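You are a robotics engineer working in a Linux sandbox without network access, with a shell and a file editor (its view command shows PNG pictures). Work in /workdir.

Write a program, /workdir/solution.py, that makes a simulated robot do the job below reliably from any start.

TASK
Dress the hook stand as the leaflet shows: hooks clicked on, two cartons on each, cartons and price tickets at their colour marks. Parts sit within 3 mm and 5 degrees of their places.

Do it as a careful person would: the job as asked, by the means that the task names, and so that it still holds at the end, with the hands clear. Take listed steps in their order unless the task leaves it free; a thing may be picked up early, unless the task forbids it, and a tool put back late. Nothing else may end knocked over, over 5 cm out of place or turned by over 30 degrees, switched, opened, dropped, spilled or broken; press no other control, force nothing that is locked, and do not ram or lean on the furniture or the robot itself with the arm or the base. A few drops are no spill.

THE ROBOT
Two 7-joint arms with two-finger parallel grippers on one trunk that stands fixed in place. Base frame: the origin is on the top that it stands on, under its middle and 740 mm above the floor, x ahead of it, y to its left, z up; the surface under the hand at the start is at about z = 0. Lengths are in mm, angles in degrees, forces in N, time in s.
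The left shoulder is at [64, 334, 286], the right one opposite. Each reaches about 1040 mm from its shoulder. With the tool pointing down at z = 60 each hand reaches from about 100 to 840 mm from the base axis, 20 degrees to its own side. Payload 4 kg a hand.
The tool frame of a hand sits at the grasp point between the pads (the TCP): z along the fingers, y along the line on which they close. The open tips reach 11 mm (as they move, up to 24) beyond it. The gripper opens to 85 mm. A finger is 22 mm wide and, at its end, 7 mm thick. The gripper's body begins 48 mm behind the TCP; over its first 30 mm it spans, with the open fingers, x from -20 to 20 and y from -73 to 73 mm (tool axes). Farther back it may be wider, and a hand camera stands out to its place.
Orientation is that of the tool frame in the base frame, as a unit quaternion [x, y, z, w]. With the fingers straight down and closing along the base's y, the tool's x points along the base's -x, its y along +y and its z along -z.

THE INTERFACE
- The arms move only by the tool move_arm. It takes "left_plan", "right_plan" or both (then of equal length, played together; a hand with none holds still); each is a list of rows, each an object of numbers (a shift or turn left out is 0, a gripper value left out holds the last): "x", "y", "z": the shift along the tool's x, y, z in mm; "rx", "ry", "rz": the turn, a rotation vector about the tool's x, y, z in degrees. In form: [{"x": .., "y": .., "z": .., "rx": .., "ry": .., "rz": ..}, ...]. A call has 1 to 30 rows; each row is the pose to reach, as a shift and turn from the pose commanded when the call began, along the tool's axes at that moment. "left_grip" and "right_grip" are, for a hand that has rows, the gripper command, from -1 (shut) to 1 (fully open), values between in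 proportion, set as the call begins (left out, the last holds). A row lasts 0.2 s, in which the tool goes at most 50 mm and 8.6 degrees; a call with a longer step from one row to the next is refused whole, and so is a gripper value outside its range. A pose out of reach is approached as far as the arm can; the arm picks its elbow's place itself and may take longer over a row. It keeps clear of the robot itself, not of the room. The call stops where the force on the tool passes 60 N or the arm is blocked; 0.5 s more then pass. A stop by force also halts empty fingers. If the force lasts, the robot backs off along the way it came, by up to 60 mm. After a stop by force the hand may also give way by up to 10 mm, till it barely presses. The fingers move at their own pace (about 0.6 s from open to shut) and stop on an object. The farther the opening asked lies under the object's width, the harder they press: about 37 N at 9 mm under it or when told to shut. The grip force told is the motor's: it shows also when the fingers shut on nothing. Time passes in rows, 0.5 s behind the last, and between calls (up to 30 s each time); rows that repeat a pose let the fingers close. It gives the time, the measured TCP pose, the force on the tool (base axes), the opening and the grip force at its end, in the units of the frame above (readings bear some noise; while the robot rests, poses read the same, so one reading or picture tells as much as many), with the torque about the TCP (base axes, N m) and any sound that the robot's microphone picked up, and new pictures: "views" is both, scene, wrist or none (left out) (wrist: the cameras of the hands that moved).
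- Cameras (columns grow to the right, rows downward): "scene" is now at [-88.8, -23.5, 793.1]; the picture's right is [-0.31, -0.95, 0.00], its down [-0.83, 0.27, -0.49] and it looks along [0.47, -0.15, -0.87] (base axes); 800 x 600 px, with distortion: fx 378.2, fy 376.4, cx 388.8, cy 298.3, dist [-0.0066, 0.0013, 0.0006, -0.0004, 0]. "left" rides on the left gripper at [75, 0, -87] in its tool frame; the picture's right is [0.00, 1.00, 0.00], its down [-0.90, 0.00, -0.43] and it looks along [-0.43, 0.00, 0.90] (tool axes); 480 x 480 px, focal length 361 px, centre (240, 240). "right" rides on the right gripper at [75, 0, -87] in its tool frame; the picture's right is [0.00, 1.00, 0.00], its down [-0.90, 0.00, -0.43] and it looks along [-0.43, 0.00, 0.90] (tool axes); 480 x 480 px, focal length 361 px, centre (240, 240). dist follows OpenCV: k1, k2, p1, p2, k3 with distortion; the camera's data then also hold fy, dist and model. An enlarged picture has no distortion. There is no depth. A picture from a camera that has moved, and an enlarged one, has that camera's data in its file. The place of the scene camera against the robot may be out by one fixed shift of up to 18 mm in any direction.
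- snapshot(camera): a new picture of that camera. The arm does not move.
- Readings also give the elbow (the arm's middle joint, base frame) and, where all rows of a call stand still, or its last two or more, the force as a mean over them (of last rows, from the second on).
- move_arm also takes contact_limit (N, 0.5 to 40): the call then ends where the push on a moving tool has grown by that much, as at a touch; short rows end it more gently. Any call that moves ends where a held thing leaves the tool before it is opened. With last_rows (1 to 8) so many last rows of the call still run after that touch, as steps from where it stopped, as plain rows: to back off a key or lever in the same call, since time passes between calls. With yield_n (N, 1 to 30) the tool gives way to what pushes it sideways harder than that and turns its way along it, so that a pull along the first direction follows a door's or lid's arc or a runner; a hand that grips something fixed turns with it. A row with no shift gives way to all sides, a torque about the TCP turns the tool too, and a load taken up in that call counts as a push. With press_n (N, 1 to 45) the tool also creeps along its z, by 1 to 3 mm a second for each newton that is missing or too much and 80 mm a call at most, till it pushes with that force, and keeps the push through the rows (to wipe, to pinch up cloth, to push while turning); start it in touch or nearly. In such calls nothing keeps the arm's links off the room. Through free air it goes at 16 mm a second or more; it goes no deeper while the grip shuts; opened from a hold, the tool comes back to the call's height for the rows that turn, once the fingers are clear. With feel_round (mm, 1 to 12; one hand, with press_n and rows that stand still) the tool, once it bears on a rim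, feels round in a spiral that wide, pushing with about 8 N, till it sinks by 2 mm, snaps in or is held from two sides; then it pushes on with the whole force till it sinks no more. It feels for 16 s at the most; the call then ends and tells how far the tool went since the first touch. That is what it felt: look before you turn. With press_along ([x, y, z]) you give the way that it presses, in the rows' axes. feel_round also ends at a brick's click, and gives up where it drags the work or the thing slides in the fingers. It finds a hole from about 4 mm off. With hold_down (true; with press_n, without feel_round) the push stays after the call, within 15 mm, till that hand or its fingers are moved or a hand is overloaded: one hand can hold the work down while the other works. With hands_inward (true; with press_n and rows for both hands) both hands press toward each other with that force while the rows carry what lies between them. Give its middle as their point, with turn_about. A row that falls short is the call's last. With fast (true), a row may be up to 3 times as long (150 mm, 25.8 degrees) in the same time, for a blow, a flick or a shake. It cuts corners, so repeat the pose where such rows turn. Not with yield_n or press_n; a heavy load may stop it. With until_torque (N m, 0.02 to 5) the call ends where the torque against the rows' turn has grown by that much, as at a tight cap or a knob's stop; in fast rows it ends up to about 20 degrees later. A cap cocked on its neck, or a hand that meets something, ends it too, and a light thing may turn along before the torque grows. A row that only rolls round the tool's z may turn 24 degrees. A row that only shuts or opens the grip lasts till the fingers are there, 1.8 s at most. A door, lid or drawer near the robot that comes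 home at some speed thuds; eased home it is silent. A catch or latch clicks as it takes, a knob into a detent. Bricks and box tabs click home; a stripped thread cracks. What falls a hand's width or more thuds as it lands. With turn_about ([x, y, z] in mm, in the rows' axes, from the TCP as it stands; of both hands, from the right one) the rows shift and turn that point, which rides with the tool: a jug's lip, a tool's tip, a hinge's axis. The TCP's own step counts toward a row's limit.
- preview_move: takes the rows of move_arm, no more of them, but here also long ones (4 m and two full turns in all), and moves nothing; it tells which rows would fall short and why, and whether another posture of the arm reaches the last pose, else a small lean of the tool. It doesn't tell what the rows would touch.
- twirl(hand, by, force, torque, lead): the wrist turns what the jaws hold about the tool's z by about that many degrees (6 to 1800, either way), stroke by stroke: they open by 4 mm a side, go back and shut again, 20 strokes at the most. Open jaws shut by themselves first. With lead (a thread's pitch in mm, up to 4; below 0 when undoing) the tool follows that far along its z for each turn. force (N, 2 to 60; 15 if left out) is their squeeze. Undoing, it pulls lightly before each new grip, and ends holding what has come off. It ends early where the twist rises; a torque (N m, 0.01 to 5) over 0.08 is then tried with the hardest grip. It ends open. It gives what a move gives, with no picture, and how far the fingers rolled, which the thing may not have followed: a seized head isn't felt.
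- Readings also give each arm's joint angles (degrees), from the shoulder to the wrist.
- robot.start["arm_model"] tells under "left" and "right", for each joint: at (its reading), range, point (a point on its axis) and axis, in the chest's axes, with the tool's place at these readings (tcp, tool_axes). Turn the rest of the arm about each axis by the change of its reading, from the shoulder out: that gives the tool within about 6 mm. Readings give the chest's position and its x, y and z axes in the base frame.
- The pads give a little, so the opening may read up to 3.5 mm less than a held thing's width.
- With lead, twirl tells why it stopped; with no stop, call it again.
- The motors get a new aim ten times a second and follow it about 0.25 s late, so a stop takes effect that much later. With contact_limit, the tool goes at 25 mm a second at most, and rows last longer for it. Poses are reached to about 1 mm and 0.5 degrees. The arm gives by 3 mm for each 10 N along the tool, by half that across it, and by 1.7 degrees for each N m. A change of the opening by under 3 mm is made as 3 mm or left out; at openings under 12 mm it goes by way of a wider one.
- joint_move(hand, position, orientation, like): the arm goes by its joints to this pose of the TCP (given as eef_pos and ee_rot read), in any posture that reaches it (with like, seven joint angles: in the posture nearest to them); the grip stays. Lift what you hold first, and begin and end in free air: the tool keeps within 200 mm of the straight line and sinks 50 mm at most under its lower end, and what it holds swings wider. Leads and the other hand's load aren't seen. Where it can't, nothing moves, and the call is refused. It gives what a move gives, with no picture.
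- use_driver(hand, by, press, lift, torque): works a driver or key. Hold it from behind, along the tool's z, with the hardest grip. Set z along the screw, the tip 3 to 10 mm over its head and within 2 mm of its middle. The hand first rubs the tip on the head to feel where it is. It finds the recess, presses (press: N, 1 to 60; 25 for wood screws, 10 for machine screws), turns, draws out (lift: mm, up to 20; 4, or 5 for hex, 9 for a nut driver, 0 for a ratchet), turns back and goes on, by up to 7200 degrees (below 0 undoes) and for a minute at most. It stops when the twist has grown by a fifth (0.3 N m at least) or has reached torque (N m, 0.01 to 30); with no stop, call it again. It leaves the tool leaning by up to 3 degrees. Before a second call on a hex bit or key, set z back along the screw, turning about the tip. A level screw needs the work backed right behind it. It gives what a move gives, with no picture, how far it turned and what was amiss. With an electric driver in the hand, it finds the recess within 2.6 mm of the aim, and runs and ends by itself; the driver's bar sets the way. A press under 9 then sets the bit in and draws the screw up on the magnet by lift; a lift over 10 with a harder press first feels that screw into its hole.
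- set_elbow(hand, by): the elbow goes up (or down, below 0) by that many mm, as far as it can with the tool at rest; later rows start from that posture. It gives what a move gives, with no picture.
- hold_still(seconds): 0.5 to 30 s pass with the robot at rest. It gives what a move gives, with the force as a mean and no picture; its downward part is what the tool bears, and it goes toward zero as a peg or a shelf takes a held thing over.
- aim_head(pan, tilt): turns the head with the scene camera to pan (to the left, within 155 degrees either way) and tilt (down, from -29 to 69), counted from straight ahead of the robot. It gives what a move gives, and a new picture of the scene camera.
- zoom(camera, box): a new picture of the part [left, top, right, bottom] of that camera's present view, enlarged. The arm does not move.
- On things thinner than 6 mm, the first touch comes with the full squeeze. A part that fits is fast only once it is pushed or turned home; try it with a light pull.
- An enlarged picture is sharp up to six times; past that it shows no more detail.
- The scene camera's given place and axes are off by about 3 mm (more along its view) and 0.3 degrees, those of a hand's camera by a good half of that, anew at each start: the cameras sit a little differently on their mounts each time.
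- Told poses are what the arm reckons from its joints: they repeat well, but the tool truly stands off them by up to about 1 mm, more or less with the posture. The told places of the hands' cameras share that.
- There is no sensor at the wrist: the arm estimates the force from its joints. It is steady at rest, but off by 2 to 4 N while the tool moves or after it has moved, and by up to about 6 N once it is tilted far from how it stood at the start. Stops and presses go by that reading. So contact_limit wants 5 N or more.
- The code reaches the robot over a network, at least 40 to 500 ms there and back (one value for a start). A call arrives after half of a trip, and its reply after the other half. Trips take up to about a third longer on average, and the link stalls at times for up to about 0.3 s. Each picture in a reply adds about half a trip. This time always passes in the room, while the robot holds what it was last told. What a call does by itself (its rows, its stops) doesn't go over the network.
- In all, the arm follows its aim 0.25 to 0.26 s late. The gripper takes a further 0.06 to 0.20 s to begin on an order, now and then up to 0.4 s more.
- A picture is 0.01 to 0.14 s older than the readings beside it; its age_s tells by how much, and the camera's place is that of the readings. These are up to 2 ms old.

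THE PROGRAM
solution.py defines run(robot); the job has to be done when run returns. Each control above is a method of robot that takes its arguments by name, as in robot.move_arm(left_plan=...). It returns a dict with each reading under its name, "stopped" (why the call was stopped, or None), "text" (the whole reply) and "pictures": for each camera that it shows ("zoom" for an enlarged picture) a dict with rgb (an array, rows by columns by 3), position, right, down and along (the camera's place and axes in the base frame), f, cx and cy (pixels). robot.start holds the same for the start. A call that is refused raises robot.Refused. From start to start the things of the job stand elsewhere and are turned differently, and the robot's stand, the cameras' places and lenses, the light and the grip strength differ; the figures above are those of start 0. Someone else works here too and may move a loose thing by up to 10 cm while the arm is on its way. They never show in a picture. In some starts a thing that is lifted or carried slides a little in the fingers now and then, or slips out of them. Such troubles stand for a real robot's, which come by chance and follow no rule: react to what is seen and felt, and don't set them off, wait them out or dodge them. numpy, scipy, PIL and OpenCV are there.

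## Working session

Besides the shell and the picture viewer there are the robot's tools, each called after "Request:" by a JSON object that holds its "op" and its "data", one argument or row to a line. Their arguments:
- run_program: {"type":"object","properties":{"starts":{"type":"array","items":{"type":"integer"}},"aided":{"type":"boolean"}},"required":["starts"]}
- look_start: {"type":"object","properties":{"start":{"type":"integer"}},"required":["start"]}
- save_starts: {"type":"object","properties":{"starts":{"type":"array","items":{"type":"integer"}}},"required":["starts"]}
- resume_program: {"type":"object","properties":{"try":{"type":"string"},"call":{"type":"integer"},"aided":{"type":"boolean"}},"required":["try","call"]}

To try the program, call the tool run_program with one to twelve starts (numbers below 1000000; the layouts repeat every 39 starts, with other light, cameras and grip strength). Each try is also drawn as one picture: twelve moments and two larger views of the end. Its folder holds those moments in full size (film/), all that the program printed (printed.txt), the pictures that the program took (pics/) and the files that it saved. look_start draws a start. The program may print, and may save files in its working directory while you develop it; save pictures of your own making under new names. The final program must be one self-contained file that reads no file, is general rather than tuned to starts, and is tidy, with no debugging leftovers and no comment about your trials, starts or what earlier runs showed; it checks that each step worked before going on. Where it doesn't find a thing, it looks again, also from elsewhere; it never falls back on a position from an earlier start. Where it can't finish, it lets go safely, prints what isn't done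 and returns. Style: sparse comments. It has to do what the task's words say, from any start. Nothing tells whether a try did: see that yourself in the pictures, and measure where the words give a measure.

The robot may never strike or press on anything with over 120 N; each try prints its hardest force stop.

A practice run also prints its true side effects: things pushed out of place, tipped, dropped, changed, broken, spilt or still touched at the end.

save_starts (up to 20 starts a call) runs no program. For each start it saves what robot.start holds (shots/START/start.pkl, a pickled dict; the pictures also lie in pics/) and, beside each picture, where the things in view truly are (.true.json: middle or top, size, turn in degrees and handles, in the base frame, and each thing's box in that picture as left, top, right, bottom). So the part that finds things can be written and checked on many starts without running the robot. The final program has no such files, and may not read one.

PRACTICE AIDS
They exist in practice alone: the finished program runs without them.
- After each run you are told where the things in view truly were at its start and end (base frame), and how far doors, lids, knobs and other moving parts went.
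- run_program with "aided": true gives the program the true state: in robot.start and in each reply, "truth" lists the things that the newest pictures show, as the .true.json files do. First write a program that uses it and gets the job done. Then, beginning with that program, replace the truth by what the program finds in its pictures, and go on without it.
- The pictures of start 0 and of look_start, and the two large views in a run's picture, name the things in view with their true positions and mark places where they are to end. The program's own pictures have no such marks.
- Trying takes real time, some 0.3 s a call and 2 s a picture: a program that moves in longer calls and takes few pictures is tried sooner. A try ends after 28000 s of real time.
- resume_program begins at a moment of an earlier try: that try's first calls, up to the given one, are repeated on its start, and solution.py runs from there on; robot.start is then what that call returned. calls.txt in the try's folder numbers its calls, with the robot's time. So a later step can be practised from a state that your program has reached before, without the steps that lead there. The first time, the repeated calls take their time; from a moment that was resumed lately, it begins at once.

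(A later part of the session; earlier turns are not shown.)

```bash
cd /workdir && cat src/c_arm.py src/d_world.py
```

```text
# ---------------------------------------------------------------- moving

def paced(way, step, turn=8.0):
    """The way cut into equal rows, its first pose left out."""
    costs = [max(d / step, a / turn, 1e-6) for d, a in map(apart, way, way[1:])]
    marks = np.concatenate([[0], np.cumsum(costs)])
    places = np.interp(np.linspace(0, marks[-1], math.ceil(marks[-1]) + 1)[1:], marks, range(len(way)))
    return [between(way[int(s)], way[min(int(s) + 1, len(way) - 1)], s % 1) for s in places]


class Arm:
    """Sends one arm its rows, keeps track of its tool and takes its pictures."""

    def __init__(self, robot, side):
        self.robot, self.side = robot, side
        self.reach = Reach(robot.start["arm_model"][side], np.array(robot.start["chest position"]))
        self.seats, self.trim, self.mount, self.view = [], np.eye(4), CAMERA, None
        self.heard = ""
        self.take_in(robot.start)
        self.aim = self.tool

    def take_in(self, reply):
        self.reply = reply
        self.tool = frame(self.read("eef_pos"), Rotation.from_quat(self.read("ee_rot")).as_matrix())
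        self.gap = float(self.read("finger_gap"))

    def read(self, name):
        return np.array(self.reply[f"{self.side}_{name}"], float)

    def call(self, control, **arguments):
        try:
            self.take_in(getattr(self.robot, control)(**arguments))
        except self.robot.Refused as refusal:
            raise Trouble(str(refusal)) from refusal
        self.heard += "".join(text for text in self.reply["text"].splitlines() if text.startswith("heard"))
        self.aim = self.tool

    def holding(self):
        return self.read("finger_force") > 4 and self.gap > 1.2

    def develop(self):
        """The camera's place is told more finely than the tool's, so the tool is taken from it."""
        picture = self.reply["pictures"][self.side]
        camera = camera_of(picture)
        seat = inv(CAMERA) @ inv(self.tool) @ camera
        self.seats.append([*seat[:3, 3], *Rotation.from_matrix(seat[:3, :3]).as_rotvec(degrees=True)])
        self.mount = CAMERA @ twist(np.mean(self.seats, axis=0)) @ self.trim
        camera = camera @ self.trim
        self.aim = self.tool = camera @ inv(self.mount)
        self.view = View(picture, camera, self.view and self.view.balance, self.fingers_at(self.tool, self.gap))
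        return self.view

    @staticmethod
    def fingers_at(tool, gap):
        balls = hand_balls(round(gap, 1))
        balls = balls[balls[:, 2] > -90]
        return np.column_stack([carry(tool, balls[:, :3]), balls[:, 3]])

    def foresee(self, tool):
        """The geometry of the view that the camera would have there."""
        view = copy.copy(self.view)
        view.camera, view.hand = tool @ self.mount, self.fingers_at(tool, FULL_GAP)
        return view

    def go(self, *legs, step=45.0, opening=None, look=False, touch=None):
        """Go along the legs, each a pose or a way. Tells whether a touch of `touch` N ended the move."""
        rows = []
        for leg in legs:
            last = rows[-1] if rows else self.aim
            rows += rows[-1:] + paced([last, *np.reshape(leg, (-1, 4, 4))], step)
        rows += rows[-1:] * (look and touch is None)
        calls = math.ceil(len(rows) / 30)
        for n, chunk in enumerate(np.array_split(np.array(rows), calls), 1):
            order = {f"{self.side}_plan": [self.row(M) for M in chunk]}
            if opening is not None:
                order[f"{self.side}_grip"] = float(np.clip(2 * opening / FULL_GAP - 1, -1, 1))
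            if touch is not None:
                order["contact_limit"] = touch
            if look and n == calls:
                order["views"] = "wrist"
            self.call("move_arm", **order)
            stopped = self.reply["stopped"]
            if stopped and touch is not None and "as was asked" in stopped:
                return True
            if stopped:
                raise Trouble(stopped)
            self.aim = chunk[-1]
        if look:
            self.develop()
        return False

    def row(self, M):
        step = inv(self.aim) @ M
        values = [*step[:3, 3], *Rotation.from_matrix(step[:3, :3]).as_rotvec(degrees=True)]
        return dict(zip(("x", "y", "z", "rx", "ry", "rz"), map(float, values)))

    def fingers(self, opening):
        self.go(self.aim, opening=opening)

    def fold(self, M):
        """Go by the joints to this pose, with the elbow up."""
        self.call("joint_move", hand=self.side, position=M[:3, 3].tolist(),
                  orientation=Rotation.from_matrix(M[:3, :3]).as_quat().tolist(), like=self.reach.solve(M)[0][0].tolist())

    def sag(self):
        """How far the elbow stands from its highest place."""
        return np.linalg.norm(self.reach.solve(self.tool)[2][0] - self.read("elbow"))

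    def lift_elbow(self):
        self.call("set_elbow", hand=self.side, by=200)

    def wait(self):
        self.call("hold_still", seconds=1.0)
# ---------------------------------------------------------------- what stands where

CELL = 20.0
GRID = np.stack(np.meshgrid(np.arange(-700, 900, CELL), np.arange(-1300, 1300, CELL), [0.0], indexing="ij"), -1)[:, :, 0]
CELLS = GRID.reshape(-1, 3)
RESTING, LEANING = (10, 10, 0.7, 0.5, 0.5, 12), (8, 8, 5, 8, 8, 10)
HEAD_POLE = [box((-50, 50), (-48, 48), (0, 90)), box((-110, 82), (-30, 30), (80, 120)),
             box((-110, 22), (-25, 25), (115, 850))]


class Part:
    """X is its pose if known; `on_stand` the same against the stand that bears it; `job` is set once it sits right."""

    def __init__(self, shape, paint):
        self.shape, self.paint = shape, paint
        self.X = self.on_stand = self.job = self.last_seen = None
        self.range, self.spread = math.inf, RESTING

    def forget(self):
        self.last_seen = self.last_seen if self.X is None else self.middle
        self.X = self.on_stand = self.job = None

    @property
    def middle(self):
        return carry(self.X, self.shape.middle)

    def boxes(self):
        return self.shape.solid.at(self.X) + pocket(self.shape, self.X)


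def pocket(shape, X):
    """The rack's pocket round the foot of a ticket that stands in it."""
    return POCKET.at(X) if shape is TICKET and X[2, 2] > 0.9 and abs(X[2, 3] - RACK_FLOOR) < 2.5 else []


def lies_flat(shape, X):
    return shape is TICKET and X[2, 0] > 0.8


def find_stand(view, spots, blocks=NOTHING):
    """The stand, in any turn, with its middle near one of these spots."""
    hits = []
    for spot in spots:
        poses = [pose(*spot, 0, yaw) @ pose(-STAND.middle[0]) for yaw in range(0, 360, 15)]
        hits += match(STAND, "stand", view, poses, 70, count=2)
    hits = sorted(hits, key=lambda hit: -hit[0])[:8]
    fits = [fit(STAND, "stand", X, [view], (30, 30, 6, 0.3, 0.3, 12), 20, blocks=blocks) for _, X in hits]
    return max(fits, key=merit, default=Fit(None, 0.0, 0, 0.0))


class World:
    def __init__(self, stand, own_base, other_base):
        self.stand = stand
        self.parts = [Part(HOOK, "metal") for _ in STATIONS]
        self.parts += [Part(shape, colour) for shape in (CARTON, CARTON, TICKET) for colour in COLOURS]
        self.own_base = [box((-48, 48), (-48, 48), (0, 345), pose(*own_base[:2]))]
        self.robot = HEAD_POLE + [box((-48, 48), (-48, 48), (0, 170), pose(*other_base[:2])),
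                                  box((-130, 55), (-95, 95), (170, 800), pose(*other_base[:2]))]
        self.bare = np.zeros(GRID.shape[:2], np.uint8)
        self.unsearched = np.ones(len(CELLS))
        self.top, self.room, self.strangers, self.hints, self.colours = None, [], [], [], ()

    def known(self, without=()):
        return [part for part in self.parts if part.X is not None and part not in without]

    def things(self, without=()):
        return [b for part in self.known(without) for b in part.boxes()]

    def obstacles(self, without=()):
        fixed = self.robot + self.own_base + self.room + self.strangers
        return Boxes(STAND.solid.at(self.stand) + self.things(without) + fixed)

    def screens(self, without=()):
        """What may stand between a camera and a part."""
        seen = [b for part in self.known(without) for b in part.shape.drawn.at(part.X) + pocket(part.shape, part.X)]
        return seen + STAND.solid.at(self.stand) + HEAD_POLE + self.own_base

    def alike(self, part):
        """What else has this part's paint."""
        boxes = [b for other in self.known([part]) if other.paint == part.paint for b in other.shape.drawn.at(other.X)]
        return Boxes(boxes + [mark for mark, colour in zip(Boxes(MARKS).at(self.stand), self.colours) if colour == part.paint])

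    def set_stand(self, S):
        self.stand = S
        for part in self.parts:
            if part.on_stand is not None:
                part.X = S @ part.on_stand

    def marks(self, views, S):
        """For each station, how much of each colour its mark shows, summed over the points in view; and their number."""
        shown, count = np.zeros((len(STATIONS), len(COLOURS))), np.zeros(len(STATIONS))
        blocks = Boxes(self.things() + STAND.solid.at(S))
        for view, (i, (F, half)) in itertools.product(views, enumerate(MARKS)):
            points = carry(S @ F, [(x * half[0], y * half[1], 1) for x in (-0.5, 0.5) for y in np.linspace(-0.85, 0.85, 7)])
            uv = view.project(points[view.shows(points, blocks)])[0]
            if len(uv):
                shown[i] += [sample(view.paint(colour), uv).sum() for colour in COLOURS]
                count[i] += len(uv)
        return shown, count

    def depth_on_top(self, points):
        """How far inside the top's outline the points lie."""
        low, high = self.top
        return np.minimum(points[..., :2] - low, high - points[..., :2]).min(-1)

    def chart(self, view):
        """Note where this view shows bare table; from that, the top's outline and what else stands on it."""
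        self.unsearched[self.in_sight(view)] *= 0.1
        uv, depth = view.project(CELLS)
        paint = cv2.blur(view.paint("table") * ramp(view.light, -0.9, -0.6), (7, 7))
        bare = view.shows(CELLS) & (depth < 1100) & (sample(paint, uv) > 0.93)
        self.bare |= bare.reshape(self.bare.shape)
        _, labels, stats, _ = cv2.connectedComponentsWithStats(
            cv2.morphologyEx(self.bare, cv2.MORPH_OPEN, np.ones((3, 3))), connectivity=4)
        top = np.isin(labels, 1 + np.flatnonzero(stats[1:, cv2.CC_STAT_AREA] > 60))
        rows, columns = np.flatnonzero(top.sum(1) > 14), np.flatnonzero(top.sum(0) > 5)
        if not len(rows) or not len(columns):
            return
        low, high = GRID[rows[0], columns[0], :2] - CELL / 2, GRID[rows[-1], columns[-1], :2] + CELL / 2
        self.top = low, high
        far, tall = 3000, (-100, 2000)
        self.room = [box((-far, low[0]), (-far, far), tall), box((-far, far), (-far, low[1] - 170), tall),
                     box((-far, far), (high[1] + 170, far), tall)]
        unseen = (self.depth_on_top(GRID) > 0) & (self.bare == 0)
        explained = Boxes(STAND.solid.at(self.stand) + self.things() + self.robot + self.own_base)
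        unseen &= ~explained.crossed(np.array([0, 0, 1e6]), CELLS, 1.0, 25.0).reshape(unseen.shape)
        unseen = cv2.morphologyEx(np.uint8(unseen), cv2.MORPH_OPEN, np.ones((5, 5)))
        self.strangers = []
        for x, row in zip(GRID[:, 0, 0], unseen):
            ends = GRID[0, :, 1][np.flatnonzero(np.diff(row, prepend=0))].reshape(-1, 2) - CELL / 2
            self.strangers += [box((x - CELL / 2, x + CELL / 2), ys, (0, 280)) for ys in ends]

    def in_sight(self, view):
        """The cells on which this view would show a part well."""
        near = np.linalg.norm(CELLS - view.eye, axis=1) < 580
        near[near] = view.shows(CELLS[near] + (0, 0, 20), Boxes(self.screens()), 40)
        return near

    def likely(self, parts):
        """How much each cell is worth searching for these parts."""
        worth, spots = np.full(len(CELLS), 0.01), []
        for part in parts:
            spots += [(part.last_seen, 10, 90)] * (part.last_seen is not None)
            worth += self.unsearched / len(parts)
            spots += [(spot, 1, 40) for paint, spot in self.hints if paint == part.paint]
            spots += [(other.middle, 5, 50) for other in self.known()
                      if part.shape is TICKET and pocket(other.shape, other.X)]
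        for spot, weight, spread in spots:
            worth += weight * np.exp(-np.linalg.norm((CELLS - spot)[:, :2], axis=1) / spread)
        taken = Boxes(self.robot + self.own_base + self.strangers).crossed(np.array([0, 0, 1e6]), CELLS)
        return worth * (self.depth_on_top(CELLS) > 0) * np.where(taken, 0.3, 1.0)

    def measure(self, part, X, views, reach=6.0, spread=None):
        blocks = Boxes(self.screens([part]) + pocket(part.shape, X))
        result = fit(part.shape, part.paint, X, views, spread or part.spread, reach, blocks=blocks, alike=self.alike(part))
        if lies_flat(part.shape, result.X) and views[-1].shows(carry(result.X, TICKET.hull), blocks).mean() > 0.7:
            return result._replace(X=right_way_up(views[-1], result.X))
        return result

    def check(self, view, skip=()):
        """Measure anew the loose parts in this view, and forget those that have gone."""
        for part in self.known(skip):
            distance = np.linalg.norm(part.middle - view.eye)
            if part.on_stand is not None or distance > 600 or not view.shows(part.middle[None], border=0)[0]:
                continue
            result = self.measure(part, part.X, [view], 5.0)
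            if is_sound(result, part.shape):
                if distance < min(part.range + 30, 350) or part.shape.differs(part.X, result.X) > 7:
                    part.X, part.range = result.X, distance
            elif result.seen > 25 and (result.fill < -0.4 or distance < 330 and result.support < 0.4):
                note("  lost", part.paint, six(part.X), np.round(result[1:], 2))
                part.forget()

    def search(self, views, skip=(), fallen=False):
        """Look in the last view for the parts whose places aren't known; each find must agree with all the views."""
        for paint in (*COLOURS, "metal"):
            wanted = [part for part in self.parts if part.paint == paint and part.X is None and part not in skip]
            for spot in self.blobs(views[-1], paint, self.explained(views[-1], paint)) if wanted else ():
                hidden = self.explained(views[-1], paint) if wanted else None
                if hidden is None or sample(hidden, spot[None])[0] > 0.5:
                    continue
                kinds = {part.shape: part for part in wanted}.values()
                found = [(result, part) for part in kinds for result in self.identify(views, part, spot, hidden, fallen)]
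                if not found:
                    self.hints += [(paint, views[-1].ground(spot, 25.0))] * (paint in HUES)
                    continue
                result, part = max(found, key=lambda pair: merit(pair[0]) + 0.08 * (pair[0].X[2, 2] > 0.9))
                part.X, part.range = result.X, np.linalg.norm(result.X[:3, 3] - views[-1].eye)
                part.spread = RESTING if part.shape.is_level(part.X) else LEANING
                wanted.remove(part)
                self.hints = [hint for hint in self.hints if hint[0] != paint or np.linalg.norm(hint[1] - part.middle) > 80]
                note("  found", len(part.shape.points), paint, six(part.X), np.round(result[1:], 2))

    def explained(self, view, paint):
        """The pixels whose paint is accounted for by known things."""
        boxes = [b for part in self.known() if paint in ("metal", part.paint) for b in part.shape.solid.at(part.X)]
        if paint == "metal":
            boxes += STAND.solid.at(self.stand) + HEAD_POLE[:2] + self.own_base
        else:
            boxes += Boxes(MARKS).at(self.stand)
        return cv2.dilate(view.mask(view.outline(boxes)), np.ones((7, 7))).astype(np.float32)

    def blobs(self, view, paint, hidden):
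        """Patches of this paint that could be a part on the table: their middles, the plainest first."""
        patches = np.uint8(view.paint(paint) * (1 - hidden) > 0.5)
        _, _, stats, middles = cv2.connectedComponentsWithStats(cv2.morphologyEx(patches, cv2.MORPH_CLOSE, np.ones((5, 5))))
        spots = view.ground(middles[1:] + 0.5, 25.0)
        distance = np.linalg.norm(spots - view.eye, axis=1)
        area = stats[1:, cv2.CC_STAT_AREA] * (view.project(spots)[1] / view.focal[0]) ** 2
        ok = (area > 130) & (area < (3500 if paint == "metal" else 16000)) & (distance < 650) & (self.depth_on_top(spots) > -30)
        worth = np.minimum(area, 900) / distance ** 2 * np.where(view.shows(spots, border=30), 1, 0.1)
        return [middles[1 + i] + 0.5 for i in np.argsort(-worth) if ok[i]][:10]

    @staticmethod
    def table_round(view, spot, radii):
        """The share of bare table on these rings round a spot."""
        rings = np.array([pose(*spot[:2], 4, yaw) @ (r, 0, 0, 1) for r in radii for yaw in range(0, 360, 12)])[:, :3]
        rings = rings[view.shows(rings)]
        return sample(view.paint("table"), view.project(rings)[0]).mean() if len(rings) else 0.0

    def identify(self, views, part, spot, hidden, fallen):
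        """Resting poses in which the part may be the patch at this spot of the last view."""
        view, shape, poses = views[-1], part.shape, []
        x, y, _ = carry(inv(self.stand), view.ground(spot, PLATE))
        floor = PLATE if -35 < x < 135 and abs(y) < 190 else 0.0
        if not floor and self.table_round(view, view.ground(spot, 20.0), (50, 65)) < 0.2:
            return
        rests = [raised(rest, floor) for rest in (shape.rests if fallen else shape.rests[:1])]
        if shape is TICKET and not floor and self.table_round(view, view.ground(spot, 25.0), (12, 24, 34)) < 0.55:
            rests[0] = raised(rests[0], RACK_FLOOR)
        for rest in rests:
            x, y, _ = view.ground(spot, carry(rest, shape.middle)[2])
            upright = rest[2, 2] > 0.9
            poses += [pose(x, y, 0, yaw) @ rest for yaw in range(0, 360 // len(shape.twins) if upright else 360, 12)]
        for score, X in match(shape, part.paint, view, poses, 38, hidden, count=5):
            if score < 0.35:
                break
            X = self.measure(part, X, [view], 6.0, RESTING).X
            near = [v for v in views if np.linalg.norm(v.eye - X[:3, 3]) < 620]
            if any(v.shows(carry(X, shape.hull)).mean() > 0.85 for v in near):
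                result = self.measure(part, X, near, 4.0, RESTING)
                if fallen and result.support < 0.85:
                    result = max(result, self.measure(part, X, near, 8.0, LEANING), key=merit)
                if is_sound(result, shape):
                    yield result


def is_sound(result, shape):
    if shape is HOOK:
        return result.support > 0.55 and merit(result) > 0.85 and result.seen > 90
    return result.support > 0.62 and merit(result) > 0.92 and result.seen > 40
```

```bash
cd /workdir && cat src/e_plan.py
```

```text
# ---------------------------------------------------------------- planning

Hold = namedtuple("Hold", "tool width cost")
Job = namedtuple("Job", "name step shape paint goal near")
Descent = namedtuple("Descent", "ease opening way")
Plan = namedtuple("Plan", "worth part X hold descent spot")
LAYER = 100.0
TABLE = box((-3000, 3000), (-3000, 3000), (-100, 0))
RELEASE = {HOOK: 12.0, CARTON: 9.0, TICKET: 9.0}
HOOK_LET_GO = 12.0


def holds(shape, width, centre, depth, leans, best=None, turn=0.0, cost=0.0):
    """Tool poses in a part's frame with the tips `depth` beyond the centre and the camera on either side."""
    balls, found = hand_balls(width + 6), []
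    for lean, back in itertools.product(leans, (0, 1)):
        tool = pose(*centre, yaw=turn, pitch=lean, roll=180) @ pose(z=depth - tip_reach(width), yaw=180 * back)
        if shape.solid.clearance(carry(tool, balls[:, :3]), balls[:, 3]) > 1:
            found.append(Hold(tool, width, cost if best is None else cost + abs(lean - best) / 5 + 4 * back))
    return found


def flat_holds(leans, best=None):
    """For a ticket that lies on its face: the fingers' lower corners reach down to what it lies on."""
    found = []
    for lean in leans:
        sine, cosine = math.sin(math.radians(lean)), math.cos(math.radians(lean))
        z = 19 + min(17 * cosine / 0.6, 14) - 11 * sine * min(cosine / 0.6, 1)
        found += holds(TICKET, 50, (11 * abs(cosine) - 1.7, 0, z), 0, [lean], best, cost=6)
    return found


ROUND = np.arange(-180, 180, 4.0)
FITTING = {HOOK: holds(HOOK, 30, (1.2, 0, 24), 3.7, np.arange(-5, 45, 2.5), 20),
           CARTON: holds(CARTON, 54, (1, 0, 60), 12, np.arange(15, 46, 2.5), 20)
           + holds(CARTON, 54, (3, 0, 54), 6, np.arange(35, 53, 2.5), 45, cost=7),
           TICKET: holds(TICKET, 50, (0, 0, 31), 7.8, np.arange(17.5, 50, 2.5), 30)}
FLAT = flat_holds(np.arange(35, 56, 2.5), 47.5)
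ANY = {HOOK: [*holds(HOOK, 30, (0, 0, 20), 4, ROUND), *holds(HOOK, 14.3, (0, 0, 22), 4, ROUND, turn=90)],
       CARTON: [*holds(CARTON, 54, (0, 0, 58), 12, ROUND), *holds(CARTON, 54, (0, 0, 50), 1, ROUND),
                *holds(CARTON, 22, (0, 0, 56), 12, ROUND, turn=90)],
       TICKET: [*holds(TICKET, 50, (0, 0, 31), 7.8, ROUND),
                *(hold for y in (-14, 0, 14) for hold in holds(TICKET, 3, (0, y, 32), 8, ROUND, turn=90))]}
ANY_FLAT = flat_holds(np.arange(40, 126, 5))


def hanging(x, y):
    """A carton that hangs by its eye this far out on a seated hook."""
    top = carry(LOOP, (0, 0, WIRE))[2] + (x - LOOP[0, 3]) * math.tan(math.radians(WIRE_SLOPE))
    return pose(x, y, HOOK_SEAT + top - EYE_TOP)


def jobs_for(colours):
    """The leaflet's steps: each part's goal on the stand, and the pose from which it is fitted."""
    stations = list(zip(STATIONS, colours))
    jobs = [Job(f"hook at the {colour} mark", 0, HOOK, "metal", pose(0, y, HOOK_SEAT), pose(0, y, HOOK_SEAT + 35))
            for y, colour in stations]
    for step, x, row in zip((1, 2), CARTON_X, ("back", "front")):
        jobs += [Job(f"{row} {colour} carton", step, CARTON, colour, hanging(x, y), raised(hanging(HOOK_TIP + 16, y), 3.5))
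                 for y, colour in stations]
    return jobs + [Job(f"{colour} ticket", 3, TICKET, colour, pose(SLOT_X, y, PLATE), pose(SLOT_X, y, SLOT_TOP + 9))
                   for y, colour in stations]


def load_balls(shape, in_hand):
    return np.column_stack([carry(in_hand, shape.hull), np.full(len(shape.hull), 2.0)])


def lowest(tools, balls):
    return (carry(tools, balls[:, :3])[..., 2] - balls[:, 3]).min(-1)


def hover(tool, balls, margin=15.0):
    """The tool straight above this pose, clear of the parts on the table."""
    return raised(tool, max(LAYER + margin - lowest(tool, balls), 50))


def poses_along(way, step=15.0):
    return np.array([way[0], *(M for A, B in zip(way, way[1:]) for M in line(A, B, step))])


class Planner:
    """Finds poses and ways that keep the arm, the hand and its load clear of everything known."""

    def __init__(self, reach, world, without=()):
        self.reach, self.world, self.without = reach, world, without
        self.obstacles = Boxes([*world.obstacles(without), TABLE])
        self.tall = Boxes(HEAD_POLE + world.room + world.strangers + STAND.solid.at(world.stand))

    def gap(self, tools, balls):
        tools = np.reshape(tools, (-1, 4, 4))
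        return min(self.obstacles.clearance(carry(tools, balls[:, :3]), balls[:, 3]),
                   self.tall.clearance(self.reach.links(tools), 50.0))

    def arc(self, A, B, balls, loaded):
        """The lowest clear arc from A to B, above all that may stand on the table; with a load, not beyond the top."""
        ends = np.array([A, B])
        room = min(2.0, self.reach.room(ends) - 1)
        floor = min(LAYER + 5, lowest(ends, balls).min() - 3)
        inside = min(60.0, self.world.depth_on_top(ends[:, :3, 3]).min()) - 10
        tight = [self.gap(end, balls) - 2 for end in ends]
        options = itertools.product((0, 30, 70, 120, 180, 260), (0, 60, -60, 130, -130, 220, -220))
        best = None
        for rise, bulge in sorted(options, key=lambda o: o[0] + 0.4 * abs(o[1])):
            way = self.reach.arc(A, B, ends[:, 2, 3].max() + rise, 3.0, bulge)
            if self.reach.room(way) < room or lowest(way, balls).min() < floor:
                continue
            away = np.linalg.norm(way[:, None, :3, 3] - ends[:, :3, 3], axis=2)
            margins = np.minimum(20.0, (tight + 0.1 * away).min(1))
            if all(self.gap(M, balls) > margin for M, margin in zip(way, margins)):
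                if not loaded or self.world.depth_on_top(way[:, :3, 3]).min() > inside:
                    return way
                best = way if best is None else best
        return best

    def route(self, A, B, balls, loaded, came_from):
        """One arc from A to B; or else arcs by way of a pose high before the shoulder, or of where the hand came from."""
        x, y, _ = self.reach.shoulder
        home = pose(x + 360, y, 400, roll=180)
        arc = functools.cache(lambda i, j: self.arc(stops[i], stops[j], balls, loaded))
        stops = A, B, home, came_from, raised(A, 90), raised(B, 90)
        for by in ((), (2,), (3,), (4, 5), (3, 2), (4, 2, 5)):
            pairs = list(zip((0, *by), (*by, 1)))
            if all(self.gap(stops[i], balls) > 10 for i in by) and all(arc(*pair) is not None for pair in pairs):
                return [arc(*pair) for pair in pairs]
        raise Trouble("there is no clear way")

    def descent(self, tool, width, load, extras=(22, 16, 10)):
        """How easily (up to 8; impossible below 1) the hand gets to this pose and takes the load away,
        with the opening and the way out: straight up, or first back along the fingers."""
        best = Descent(-math.inf, 0.0, None)
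        snug = min(0.0, self.obstacles.clearance(carry(tool, load[:, :3]), load[:, 3])) - 1.5
        for back, extra in itertools.product((0, 60, 130), extras):
            balls = hand_balls(min(width + extra, FULL_GAP))
            ease = min(self.reach.room(tool) + 1, 8.0)
            ease = min(ease, self.gap(tool, balls)) if ease > 1 else ease
            if ease < -8:
                break
            if ease <= max(best.ease, 0):
                continue
            way = [tool, raised(tool, 14), raised(tool, 14) @ pose(z=-back)] if back else [tool]
            way.append(hover(way[-1], balls))
            poses = poses_along(way)
            ease = min(ease, self.reach.room(poses) + 1, self.gap(poses, balls))
            ease *= (0.8 + 0.2 * extra / extras[0]) * (0.9 if back else 1)
            if ease > best.ease and self.obstacles.clearance(carry(poses, load[:, :3]), load[:, 3]) > snug:
                best = Descent(ease, width + extra, way)
            if best.ease > 5:
                break
        return best

    def taking(self, shape, X, hold, **how):
        return self.descent(X @ hold.tool, hold.width, load_balls(shape, inv(hold.tool)), **how)

    def gate(self, job, tool):
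        """The tool above the job's place, with the part clear of the whole stand."""
        return raised(self.world.stand @ job.near @ tool, RAIL_TOP + 25 - job.near[2, 3])

    def fitting(self, job, hold):
        """How easily the hand brings a part to its place and lets go."""
        S = self.world.stand
        near, goal = S @ job.near @ hold.tool, raised(S @ job.goal @ hold.tool, HOOK_LET_GO * (job.shape is HOOK))
        way = poses_along([self.gate(job, hold.tool), near, goal], 25)
        room = min(self.reach.room(way), 8.0)
        return room if room < 0 else min(room, 3 * self.gap(way, hand_balls(hold.width + RELEASE[job.shape])))

    def direct(self, part, X, job):
        """The best hold by which a part that lies at X goes straight to its place."""
        shape, best = part.shape, None
        for hold in sorted(FLAT if lies_flat(shape, X) else FITTING[shape], key=lambda h: h.cost):
            if best is not None and best.worth > 24 - hold.cost:
                break
            for Y in (X @ twin for twin in shape.twins):
                descent = self.taking(shape, Y, hold)
                fitting = self.fitting(job, hold) if descent.ease > 2.2 else 0
                worth = 2 * descent.ease + fitting - hold.cost
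                if fitting > 2 and (best is None or worth > best.worth):
                    best = Plan(worth, part, Y, hold, descent, None)
        return best

    def free_spots(self, near):
        """Bare places with room round them, the handiest first."""
        world, cells = self.world, GRID[::2, ::2].reshape(-1, 3)
        bare = cv2.erode(world.bare, np.ones((3, 3)))[::2, ::2].ravel() > 0
        out = np.linalg.norm((cells - self.reach.shoulder)[:, :2], axis=1)
        cells = cells[bare & (world.depth_on_top(cells) > 70) & (out > 250) & (out < 620)]
        things = world.obstacles(self.without)
        cost = [np.linalg.norm(cell - near) / 15 + abs(np.linalg.norm((cell - self.reach.shoulder)[:2]) - 420) / 8
                - things.clearance(cell[None] + (0, 0, 30), 50.0) for cell in cells]
        return cells[np.argsort(cost)[:25]]

    def parking(self, part, hold, rest, spots, job):
        """Where the part, so held, can be set down on this side; if upright, so that it goes on from there to the job."""
        if (rest @ hold.tool)[2, 2] > -0.6:
            return None
        for cell, yaw in itertools.product(spots, (0, 25, -25, 180, 155, -155, 50, -50, 90, -90)):
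            Y = pose(*cell, yaw + heading(self.world.stand)) @ rest
            ease = self.taking(part.shape, raised(Y, 8), hold, extras=(14,)).ease
            if ease > 5 and lowest(Y @ hold.tool, hand_balls(hold.width)) > -1.5:
                onward = self.direct(part, Y, job) if job and rest[2, 2] > 0.9 else None
                if not job or rest[2, 2] < 0.9 or onward is not None and onward.worth > 16:
                    return Y
        return None

    def shifting(self, part, job):
        """A hold by which the part can be set down elsewhere, upright if that can be, and so be taken anew."""
        shape, X = part.shape, part.X
        takes = [(self.taking(shape, X, hold), hold) for hold in (ANY_FLAT if lies_flat(shape, X) else ANY[shape])
                 if (X @ hold.tool)[2, 2] < -0.3]
        takes = sorted((take for take in takes if take[0].ease > 1),
                       key=lambda take: 3 * (X @ take[1].tool)[2, 2] - take[0].ease)
        spots = self.free_spots(part.middle) if takes else ()
        for rest in shape.rests:
            for descent, hold in [take for take in takes if (rest @ take[1].tool)[2, 2] < -0.6][:10]:
                spot = self.parking(part, hold, rest, spots, job)
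                if spot is not None:
                    return Plan(2 * descent.ease - (14 if rest[2, 2] > 0.9 else 24), part, X, hold, descent, spot)
        return None
```

```bash
cd /workdir && sed -n 1,330p src/f_work.py
```

```text
# ---------------------------------------------------------------- looking about

def head_search(robot):
    """The head's view and the stand in it; the head turns if the stand isn't in sight."""
    picture, (pan, tilt) = robot.start["pictures"]["scene"], robot.start["head pan, tilt"]
    for turn in (0, 25, -25, 55, -55):
        if turn:
            picture = robot.aim_head(pan=float(pan + turn), tilt=float(tilt))["pictures"]["scene"]
        view = View(picture, camera_of(picture))
        result = find_stand(view, itertools.product(range(160, 520, 110), range(-440, 441, 110)))
        if result.support > 0.5:
            return view, level(result.X, 0.0)
    raise Trouble("the stand is not in sight")


def level(X, z):
    return pose(*X[:2, 3], z, heading(X))


class Scout:
    """Takes the nearer arm about the table and keeps the world up to date with what its camera sees."""

    def __init__(self, robot):
        head, stand = head_search(robot)
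        self.arm, self.other = sorted((Arm(robot, side) for side in ("left", "right")),
                                      key=lambda arm: np.linalg.norm(arm.reach.shoulder - stand[:3, 3]))
        self.world = World(stand, self.arm.reach.shoulder, self.other.reach.shoulder)
        self.world.chart(head)
        self.load = self.in_hand = None
        self.came_from = self.arm.tool

    def planner(self, *without):
        return Planner(self.arm.reach, self.world, (self.load, *without))

    def make_room(self):
        x, y, _ = self.other.reach.shoulder
        self.other.fold(pose(x + 400, y, 1020, pitch=-110, roll=180))
        if np.abs(self.arm.read("joint angles") - self.arm.reach.solve(self.arm.tool)[0]).max() > 90:
            self.arm.fold(raised(self.arm.tool, 60))

    def balls(self, opening=0.0):
        balls = hand_balls(round(max(self.arm.gap, opening)))
        return np.vstack([balls, load_balls(self.load.shape, self.in_hand)]) if self.load else balls

    def travel(self, B, opening=None):
        """Go to B by a clear way and take a picture there."""
        arm = self.arm
        arcs = self.planner().route(arm.tool, B, self.balls(opening or 0.0), bool(self.load), self.came_from)
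        self.came_from = arm.aim = arm.tool
        arm.go(*arcs, opening=opening, look=True)
        note("travel", len(arcs), six(arm.tool), np.round(apart(arm.tool, B), 1), arm.read("joint angles").round(), "sag", round(arm.sag()))
        if arm.sag() > 70:
            arm.lift_elbow()
        if max(apart(arm.tool, B)) > 6:
            arm.go(B, look=True)
            if max(apart(arm.tool, B)) > 6:
                raise Trouble("the arm falls short")
        return arm.view

    def viewpoints(self, target, distance, sides, slants):
        planner, balls = self.planner(), self.balls(0.0 if self.load else FULL_GAP)
        for side, slant in itertools.product(sides, slants):
            B = looking(target, distance, side, slant)
            if self.arm.reach.room(B) > 4 and lowest(B, balls) > LAYER + 15 and planner.gap(B, balls) > 18:
                yield B

    def view_of(self, target, distance, sides, slants):
        """A picture from the first of these viewpoints that the hand gets to."""
        for B in self.viewpoints(target, distance, sides, slants):
            with contextlib.suppress(Trouble):
                return self.travel(B, None if self.load else FULL_GAP)
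        raise Trouble("there is no place to look from")

    def calibrate(self):
        """Three views of the stand give its place, the camera's seat on the hand and the order of the colours."""
        arm, world = self.arm, self.world
        for _ in range(3):
            S = world.stand
            sides = heading(S) + np.array([-65, 0, 65]) * np.sign(-arm.reach.shoulder[1])
            views = [self.view_of(carry(S, (70, 0, 40)), 430, side + np.array([0, 25, -25, 50, -50]), (30, 20, 40, 10))
                     for side in sides]
            told = views[0].camera
            result = fit(STAND, "stand", S, views, (20, 20, 0.1, 0.02, 0.02, 3), 12, mount=(2, 2, 3, 0.2, 0.2, 0.2))
            shown, count = world.marks(views, result.X)
            world.colours = [COLOURS[i] for i in shown.argmax(1)]
            note("calibrate", six(result.X), np.round(result[1:], 2), world.colours, shown.max(1).round(), count)
            if result.support > 0.6 and len(set(world.colours)) == len(COLOURS) and all(shown.max(1) > 0.6 * count):
                arm.trim = arm.trim @ inv(told) @ views[0].camera
                world.set_stand(level(result.X, 0.0))
                return views
            self.seek_stand(arm.view)
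        raise Trouble("the stand and its marks can't be made out")

    def seek_stand(self, view):
        x, y, _ = carry(self.world.stand, STAND.middle)
        result = find_stand(view, itertools.product((x - 60, x + 60), (y - 60, y + 60)))
        note("seek stand", None if result.X is None else six(result.X), np.round(result[1:], 2))
        if result.support > 0.5:
            self.world.set_stand(level(result.X, 0.0))

    def sight_stand(self, reach=3.0):
        """Measure the stand in the newest picture; false if it isn't where it was."""
        world, view = self.world, self.arm.view
        blocks = Boxes(world.things() + HEAD_POLE)
        result = fit(STAND, "stand", world.stand, [view], (reach, reach, 0.7, 0.15, 0.15, reach / 4), reach, blocks=blocks)
        shown, count = world.marks([view], result.X)
        astray = sum(row.sum() - row[COLOURS.index(colour)] for row, colour in zip(shown, world.colours))
        note("stand", six(result.X), np.round(result[1:], 2), round(astray), count.sum())
        if result.support < 0.5 and result.seen > 15 or astray > max(5, 0.3 * count.sum()):
            return False
        if result.seen > 70:
            world.set_stand(level(result.X, np.clip(result.X[2, 3], -2, 2)))
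        return True

    def find_stand_again(self):
        for side in (0, 50, -50):
            S = self.world.stand
            view = self.view_of(carry(S, (60, 0, 40)), 520, (heading(S) + side, heading(S)), (15, 25, 5, 35))
            if not self.sight_stand():
                self.seek_stand(view)
            if self.sight_stand():
                return
        raise Trouble("the stand can't be found")

    def notice(self):
        self.world.check(self.arm.view, [self.load])
        self.world.search([self.arm.view], [self.load])

    def hunt(self, wanted, limit, views=(), fallen=False):
        """Look over the table, the likeliest places first and from changing sides, while `wanted()` lists parts."""
        world, views, shoulder = self.world, list(views), self.arm.reach.shoulder
        fresh = 1.0 * (np.linalg.norm(CELLS - shoulder, axis=1) < 900)

        def worth(B):
            view = self.arm.foresee(B)
            novel = min((np.linalg.norm(view.eye - old.eye) / 250 for old in views), default=1.0)
            return want[world.in_sight(view)].sum() * (0.3 + 0.7 * min(novel, 1.0))

        for _ in range(limit):
            if not wanted():
                break
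            want = world.likely(wanted()) * fresh
            target = CELLS[cv2.GaussianBlur(want.reshape(GRID.shape[:2]), (0, 0), 4).argmax()] + (0, 0, 20)
            sides = math.degrees(math.atan2(*(target - shoulder)[1::-1])) + np.array([0, 45, -45, 90, -90])
            poses = [B for distance in (430, 500) for B in self.viewpoints(target, distance, sides, (10, 30, -10, -30))]
            fresh *= 1 - 0.5 * (np.linalg.norm(CELLS - target, axis=1) < 120)
            for B in sorted(poses, key=worth, reverse=True)[:3]:
                with contextlib.suppress(Trouble):
                    views.append(self.travel(B, FULL_GAP))
                    fresh[world.in_sight(views[-1])] *= 0.4
                    world.check(views[-1])
                    world.search(views, fallen=fallen)
                    world.chart(views[-1])
                    note("hunt", target.round(), len(world.known()))
                    break

    def survey(self):
        """Find the hooks, the cartons and the rack of tickets."""
        world = self.world
        views = self.calibrate()
        for n, view in enumerate(views, 1):
            world.search(views[n:] + views[:n])
            world.chart(view)

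        def wanted():
            racked = any(part.shape is TICKET for part in world.known())
            return [part for part in world.parts if part.X is None and not (racked and part.shape is TICKET)]

        self.hunt(wanted, 10, views)


# ---------------------------------------------------------------- the work

CARTON_SQUEEZE = 5.5
SWING = 1.2
LOOSE = (3, 3, 1.5, 3, 2, 3)
SETTLED = {HOOK: LOOSE, CARTON: (3, 3, 0.5, 0.7, 1, 3), TICKET: (1, 1.5, 1.5, 1, 2, 1)}
SLIDES = sorted(itertools.product(range(0, 31, 6), range(-72, 73, 12)), key=lambda s: s[0] + abs(s[1]))


class Dresser(Scout):
    def __init__(self, robot):
        super().__init__(robot)
        self.jobs, self.trail, self.glimpse = [], [], None

    def left(self):
        return [job for job in self.jobs if not any(part.job is job for part in self.world.parts)]

    def dress(self):
        """Do the steps in their order; within a step, the job that has been tried least."""
        self.make_room()
        self.survey()
        self.jobs, tries = jobs_for(self.world.colours), Counter()
        while self.left():
            step = self.left()[0].step
            job = min((job for job in self.left() if job.step == step), key=lambda job: tries[job.name])
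            tries[job.name] += 1
            if tries[job.name] > 6:
                raise Trouble(f"the {job.name} can't be fitted")
            note("=====", job.name)
            try:
                self.do(job)
                if job.step > 0 and all(other.step > job.step for other in self.left()):
                    self.inspect()
            except Trouble as trouble:
                note("TROUBLE", trouble)
                self.back_out(job)
            if self.load:
                self.put_aside(job)

    def do(self, job):
        for _ in range(4):
            plan = self.choose(job)
            threaded = plan.part.shape is CARTON and plan.part.on_stand is not None and plan.spot is None
            self.take(plan)
            if threaded:
                self.arm.go(self.arm.aim, look=True)
                self.sight_load(SLIDES[:1])
                return self.settle(job)
            self.lift()
            if plan.spot is None:
                return self.place(job)
            self.set_down(plan.spot)

    def place(self, job):
        """Fit the part in the hand; when that goes wrong and it is still held, draw back and try again."""
        for nudge in (0.0, 1.0, -1.0):
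            try:
                self.approach(job)
                return {HOOK: self.clip_on, CARTON: self.hang, TICKET: self.slot_in}[job.shape](job, nudge)
            except Trouble as trouble:
                note("trouble", trouble)
                self.back_out(job)
                if not self.load:
                    return

    def choose(self, job):
        kind = [p for p in self.world.parts if p.shape is job.shape and p.paint == job.paint and p.job is None]
        missing = [part for part in kind if part.X is None]
        if any(part.last_seen is not None for part in missing) or missing == kind:
            self.hunt(lambda: missing if all(part.X is None for part in missing) else [], 10, fallen=True)
        kind = [part for part in kind if part.X is not None]
        kind = [part for part in kind if part.on_stand is not None and abs(part.on_stand[1, 3] - job.goal[1, 3]) < 30] or kind
        plans = list(filter(None, (self.planner(part).direct(part, part.X, job) for part in kind)))
        if not any(plan.worth > 10 for plan in plans):
            plans += filter(None, (self.planner(part).shifting(part, job) for part in kind))
        plans = plans or self.clearing(kind, job)
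        if not plans:
            for part in kind:
                part.forget()
            raise Trouble("there is no way to take the part")
        return max(plans, key=lambda plan: plan.worth)

    def clearing(self, parts, job):
        """Plans to shift a loose neighbour that stands in the way."""
        plans = []
        for part, other in itertools.product(parts, self.world.known(parts)):
            if other.on_stand is None and np.linalg.norm(other.middle - part.middle) < 160:
                planner = self.planner(part, other)
                if planner.direct(part, part.X, job) or planner.shifting(part, job):
                    plans += filter(None, [self.planner(other).shifting(other, None)])
        return plans

    def work(self, *legs, **how):
        """Move among things; the way is kept, to back out by it."""
        self.trail.append(self.arm.aim)
        return self.arm.go(*legs, **how)

    def retrace(self):
        while self.trail:
            self.arm.go(self.trail[-1], step=15)
            self.trail.pop()

    def back_out(self, job):
        """Back to free air. A part that has left the fingers is looked for at its place, else it counts as lost."""
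        arm, below = self.arm, self.arm.tool[:3, 3] * (1, 1, 0)
        for _ in range(3):
            with contextlib.suppress(Trouble):
                arm.wait()
                self.retrace()
                break
        self.trail = []
        if self.load and not arm.holding():
            part, self.load = self.load, None
            part.forget()
            part.last_seen = below
            note("dropped", below.round())
            with contextlib.suppress(Trouble):
                if part.shape is job.shape and np.linalg.norm(below - (self.world.stand @ job.goal)[:3, 3]) < 200:
                    self.view_of(carry(self.world.stand @ job.goal, part.shape.middle), 300, [heading(self.world.stand)], (35, 45, 25))
                    self.examine(part, job)

    def take(self, plan):
        """Look at the part from above its hold, go down and grip it."""
        arm, world, part, hold, X, descent = self.arm, self.world, plan.part, plan.hold, plan.X, plan.descent
        note("take", part.paint, six(X), "worth", round(plan.worth, 1), "lean", six(hold.tool)[3:], descent.opening, len(descent.way), None if plan.spot is None else six(plan.spot))
        for _ in range(3):
            if arm.foresee(descent.way[-1]).shows(carry(X, part.shape.hull)).mean() < 0.7:
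                side = math.degrees(math.atan2(*(descent.way[-1] @ CAMERA - X)[1::-1, 3]))
                self.view_of(part.middle, 330, side + np.array([0, 40, -40, 90, -90, 180]), (25, 40, 10))
            else:
                self.travel(descent.way[-1], descent.opening)
            self.notice()
            if part.X is None:
                raise Trouble("the part has gone")
            result = world.measure(part, part.X, [arm.view], 3.0)
            shift = part.shape.differs(X, result.X)
            note("  part", six(result.X), np.round(result[1:], 2), round(shift, 1))
            if result.support < 0.5 or merit(result) < 0.6:
                part.forget()
                raise Trouble("the part is not as it seemed")
            part.X = result.X
            X = min((part.X @ twin for twin in part.shape.twins), key=lambda Y: apart(X, Y)[1])
            descent = self.planner(part).taking(part.shape, X, hold)
            if descent.ease < 0.5:
                raise Trouble("there is no room for the hand")
            if shift < 10:
                break
        else:
            raise Trouble("the part doesn't stay in its place")
        tool, *way, top = descent.way
        if max(apart(arm.tool, top)) > 15:
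            self.travel(top, descent.opening)
        elif abs(descent.opening - arm.gap) > 3 or shift > 3:
            arm.go(top, opening=descent.opening)
        self.trail = [top]
        for M in [*way[::-1], tool]:
            first = between(arm.aim, M, min(1.0, 25 / max(apart(arm.aim, M)[0], 1)))
            if arm.go(first, M, touch=8) and apart(arm.tool, M)[0] > 2:
                raise Trouble("the hand met something")
```

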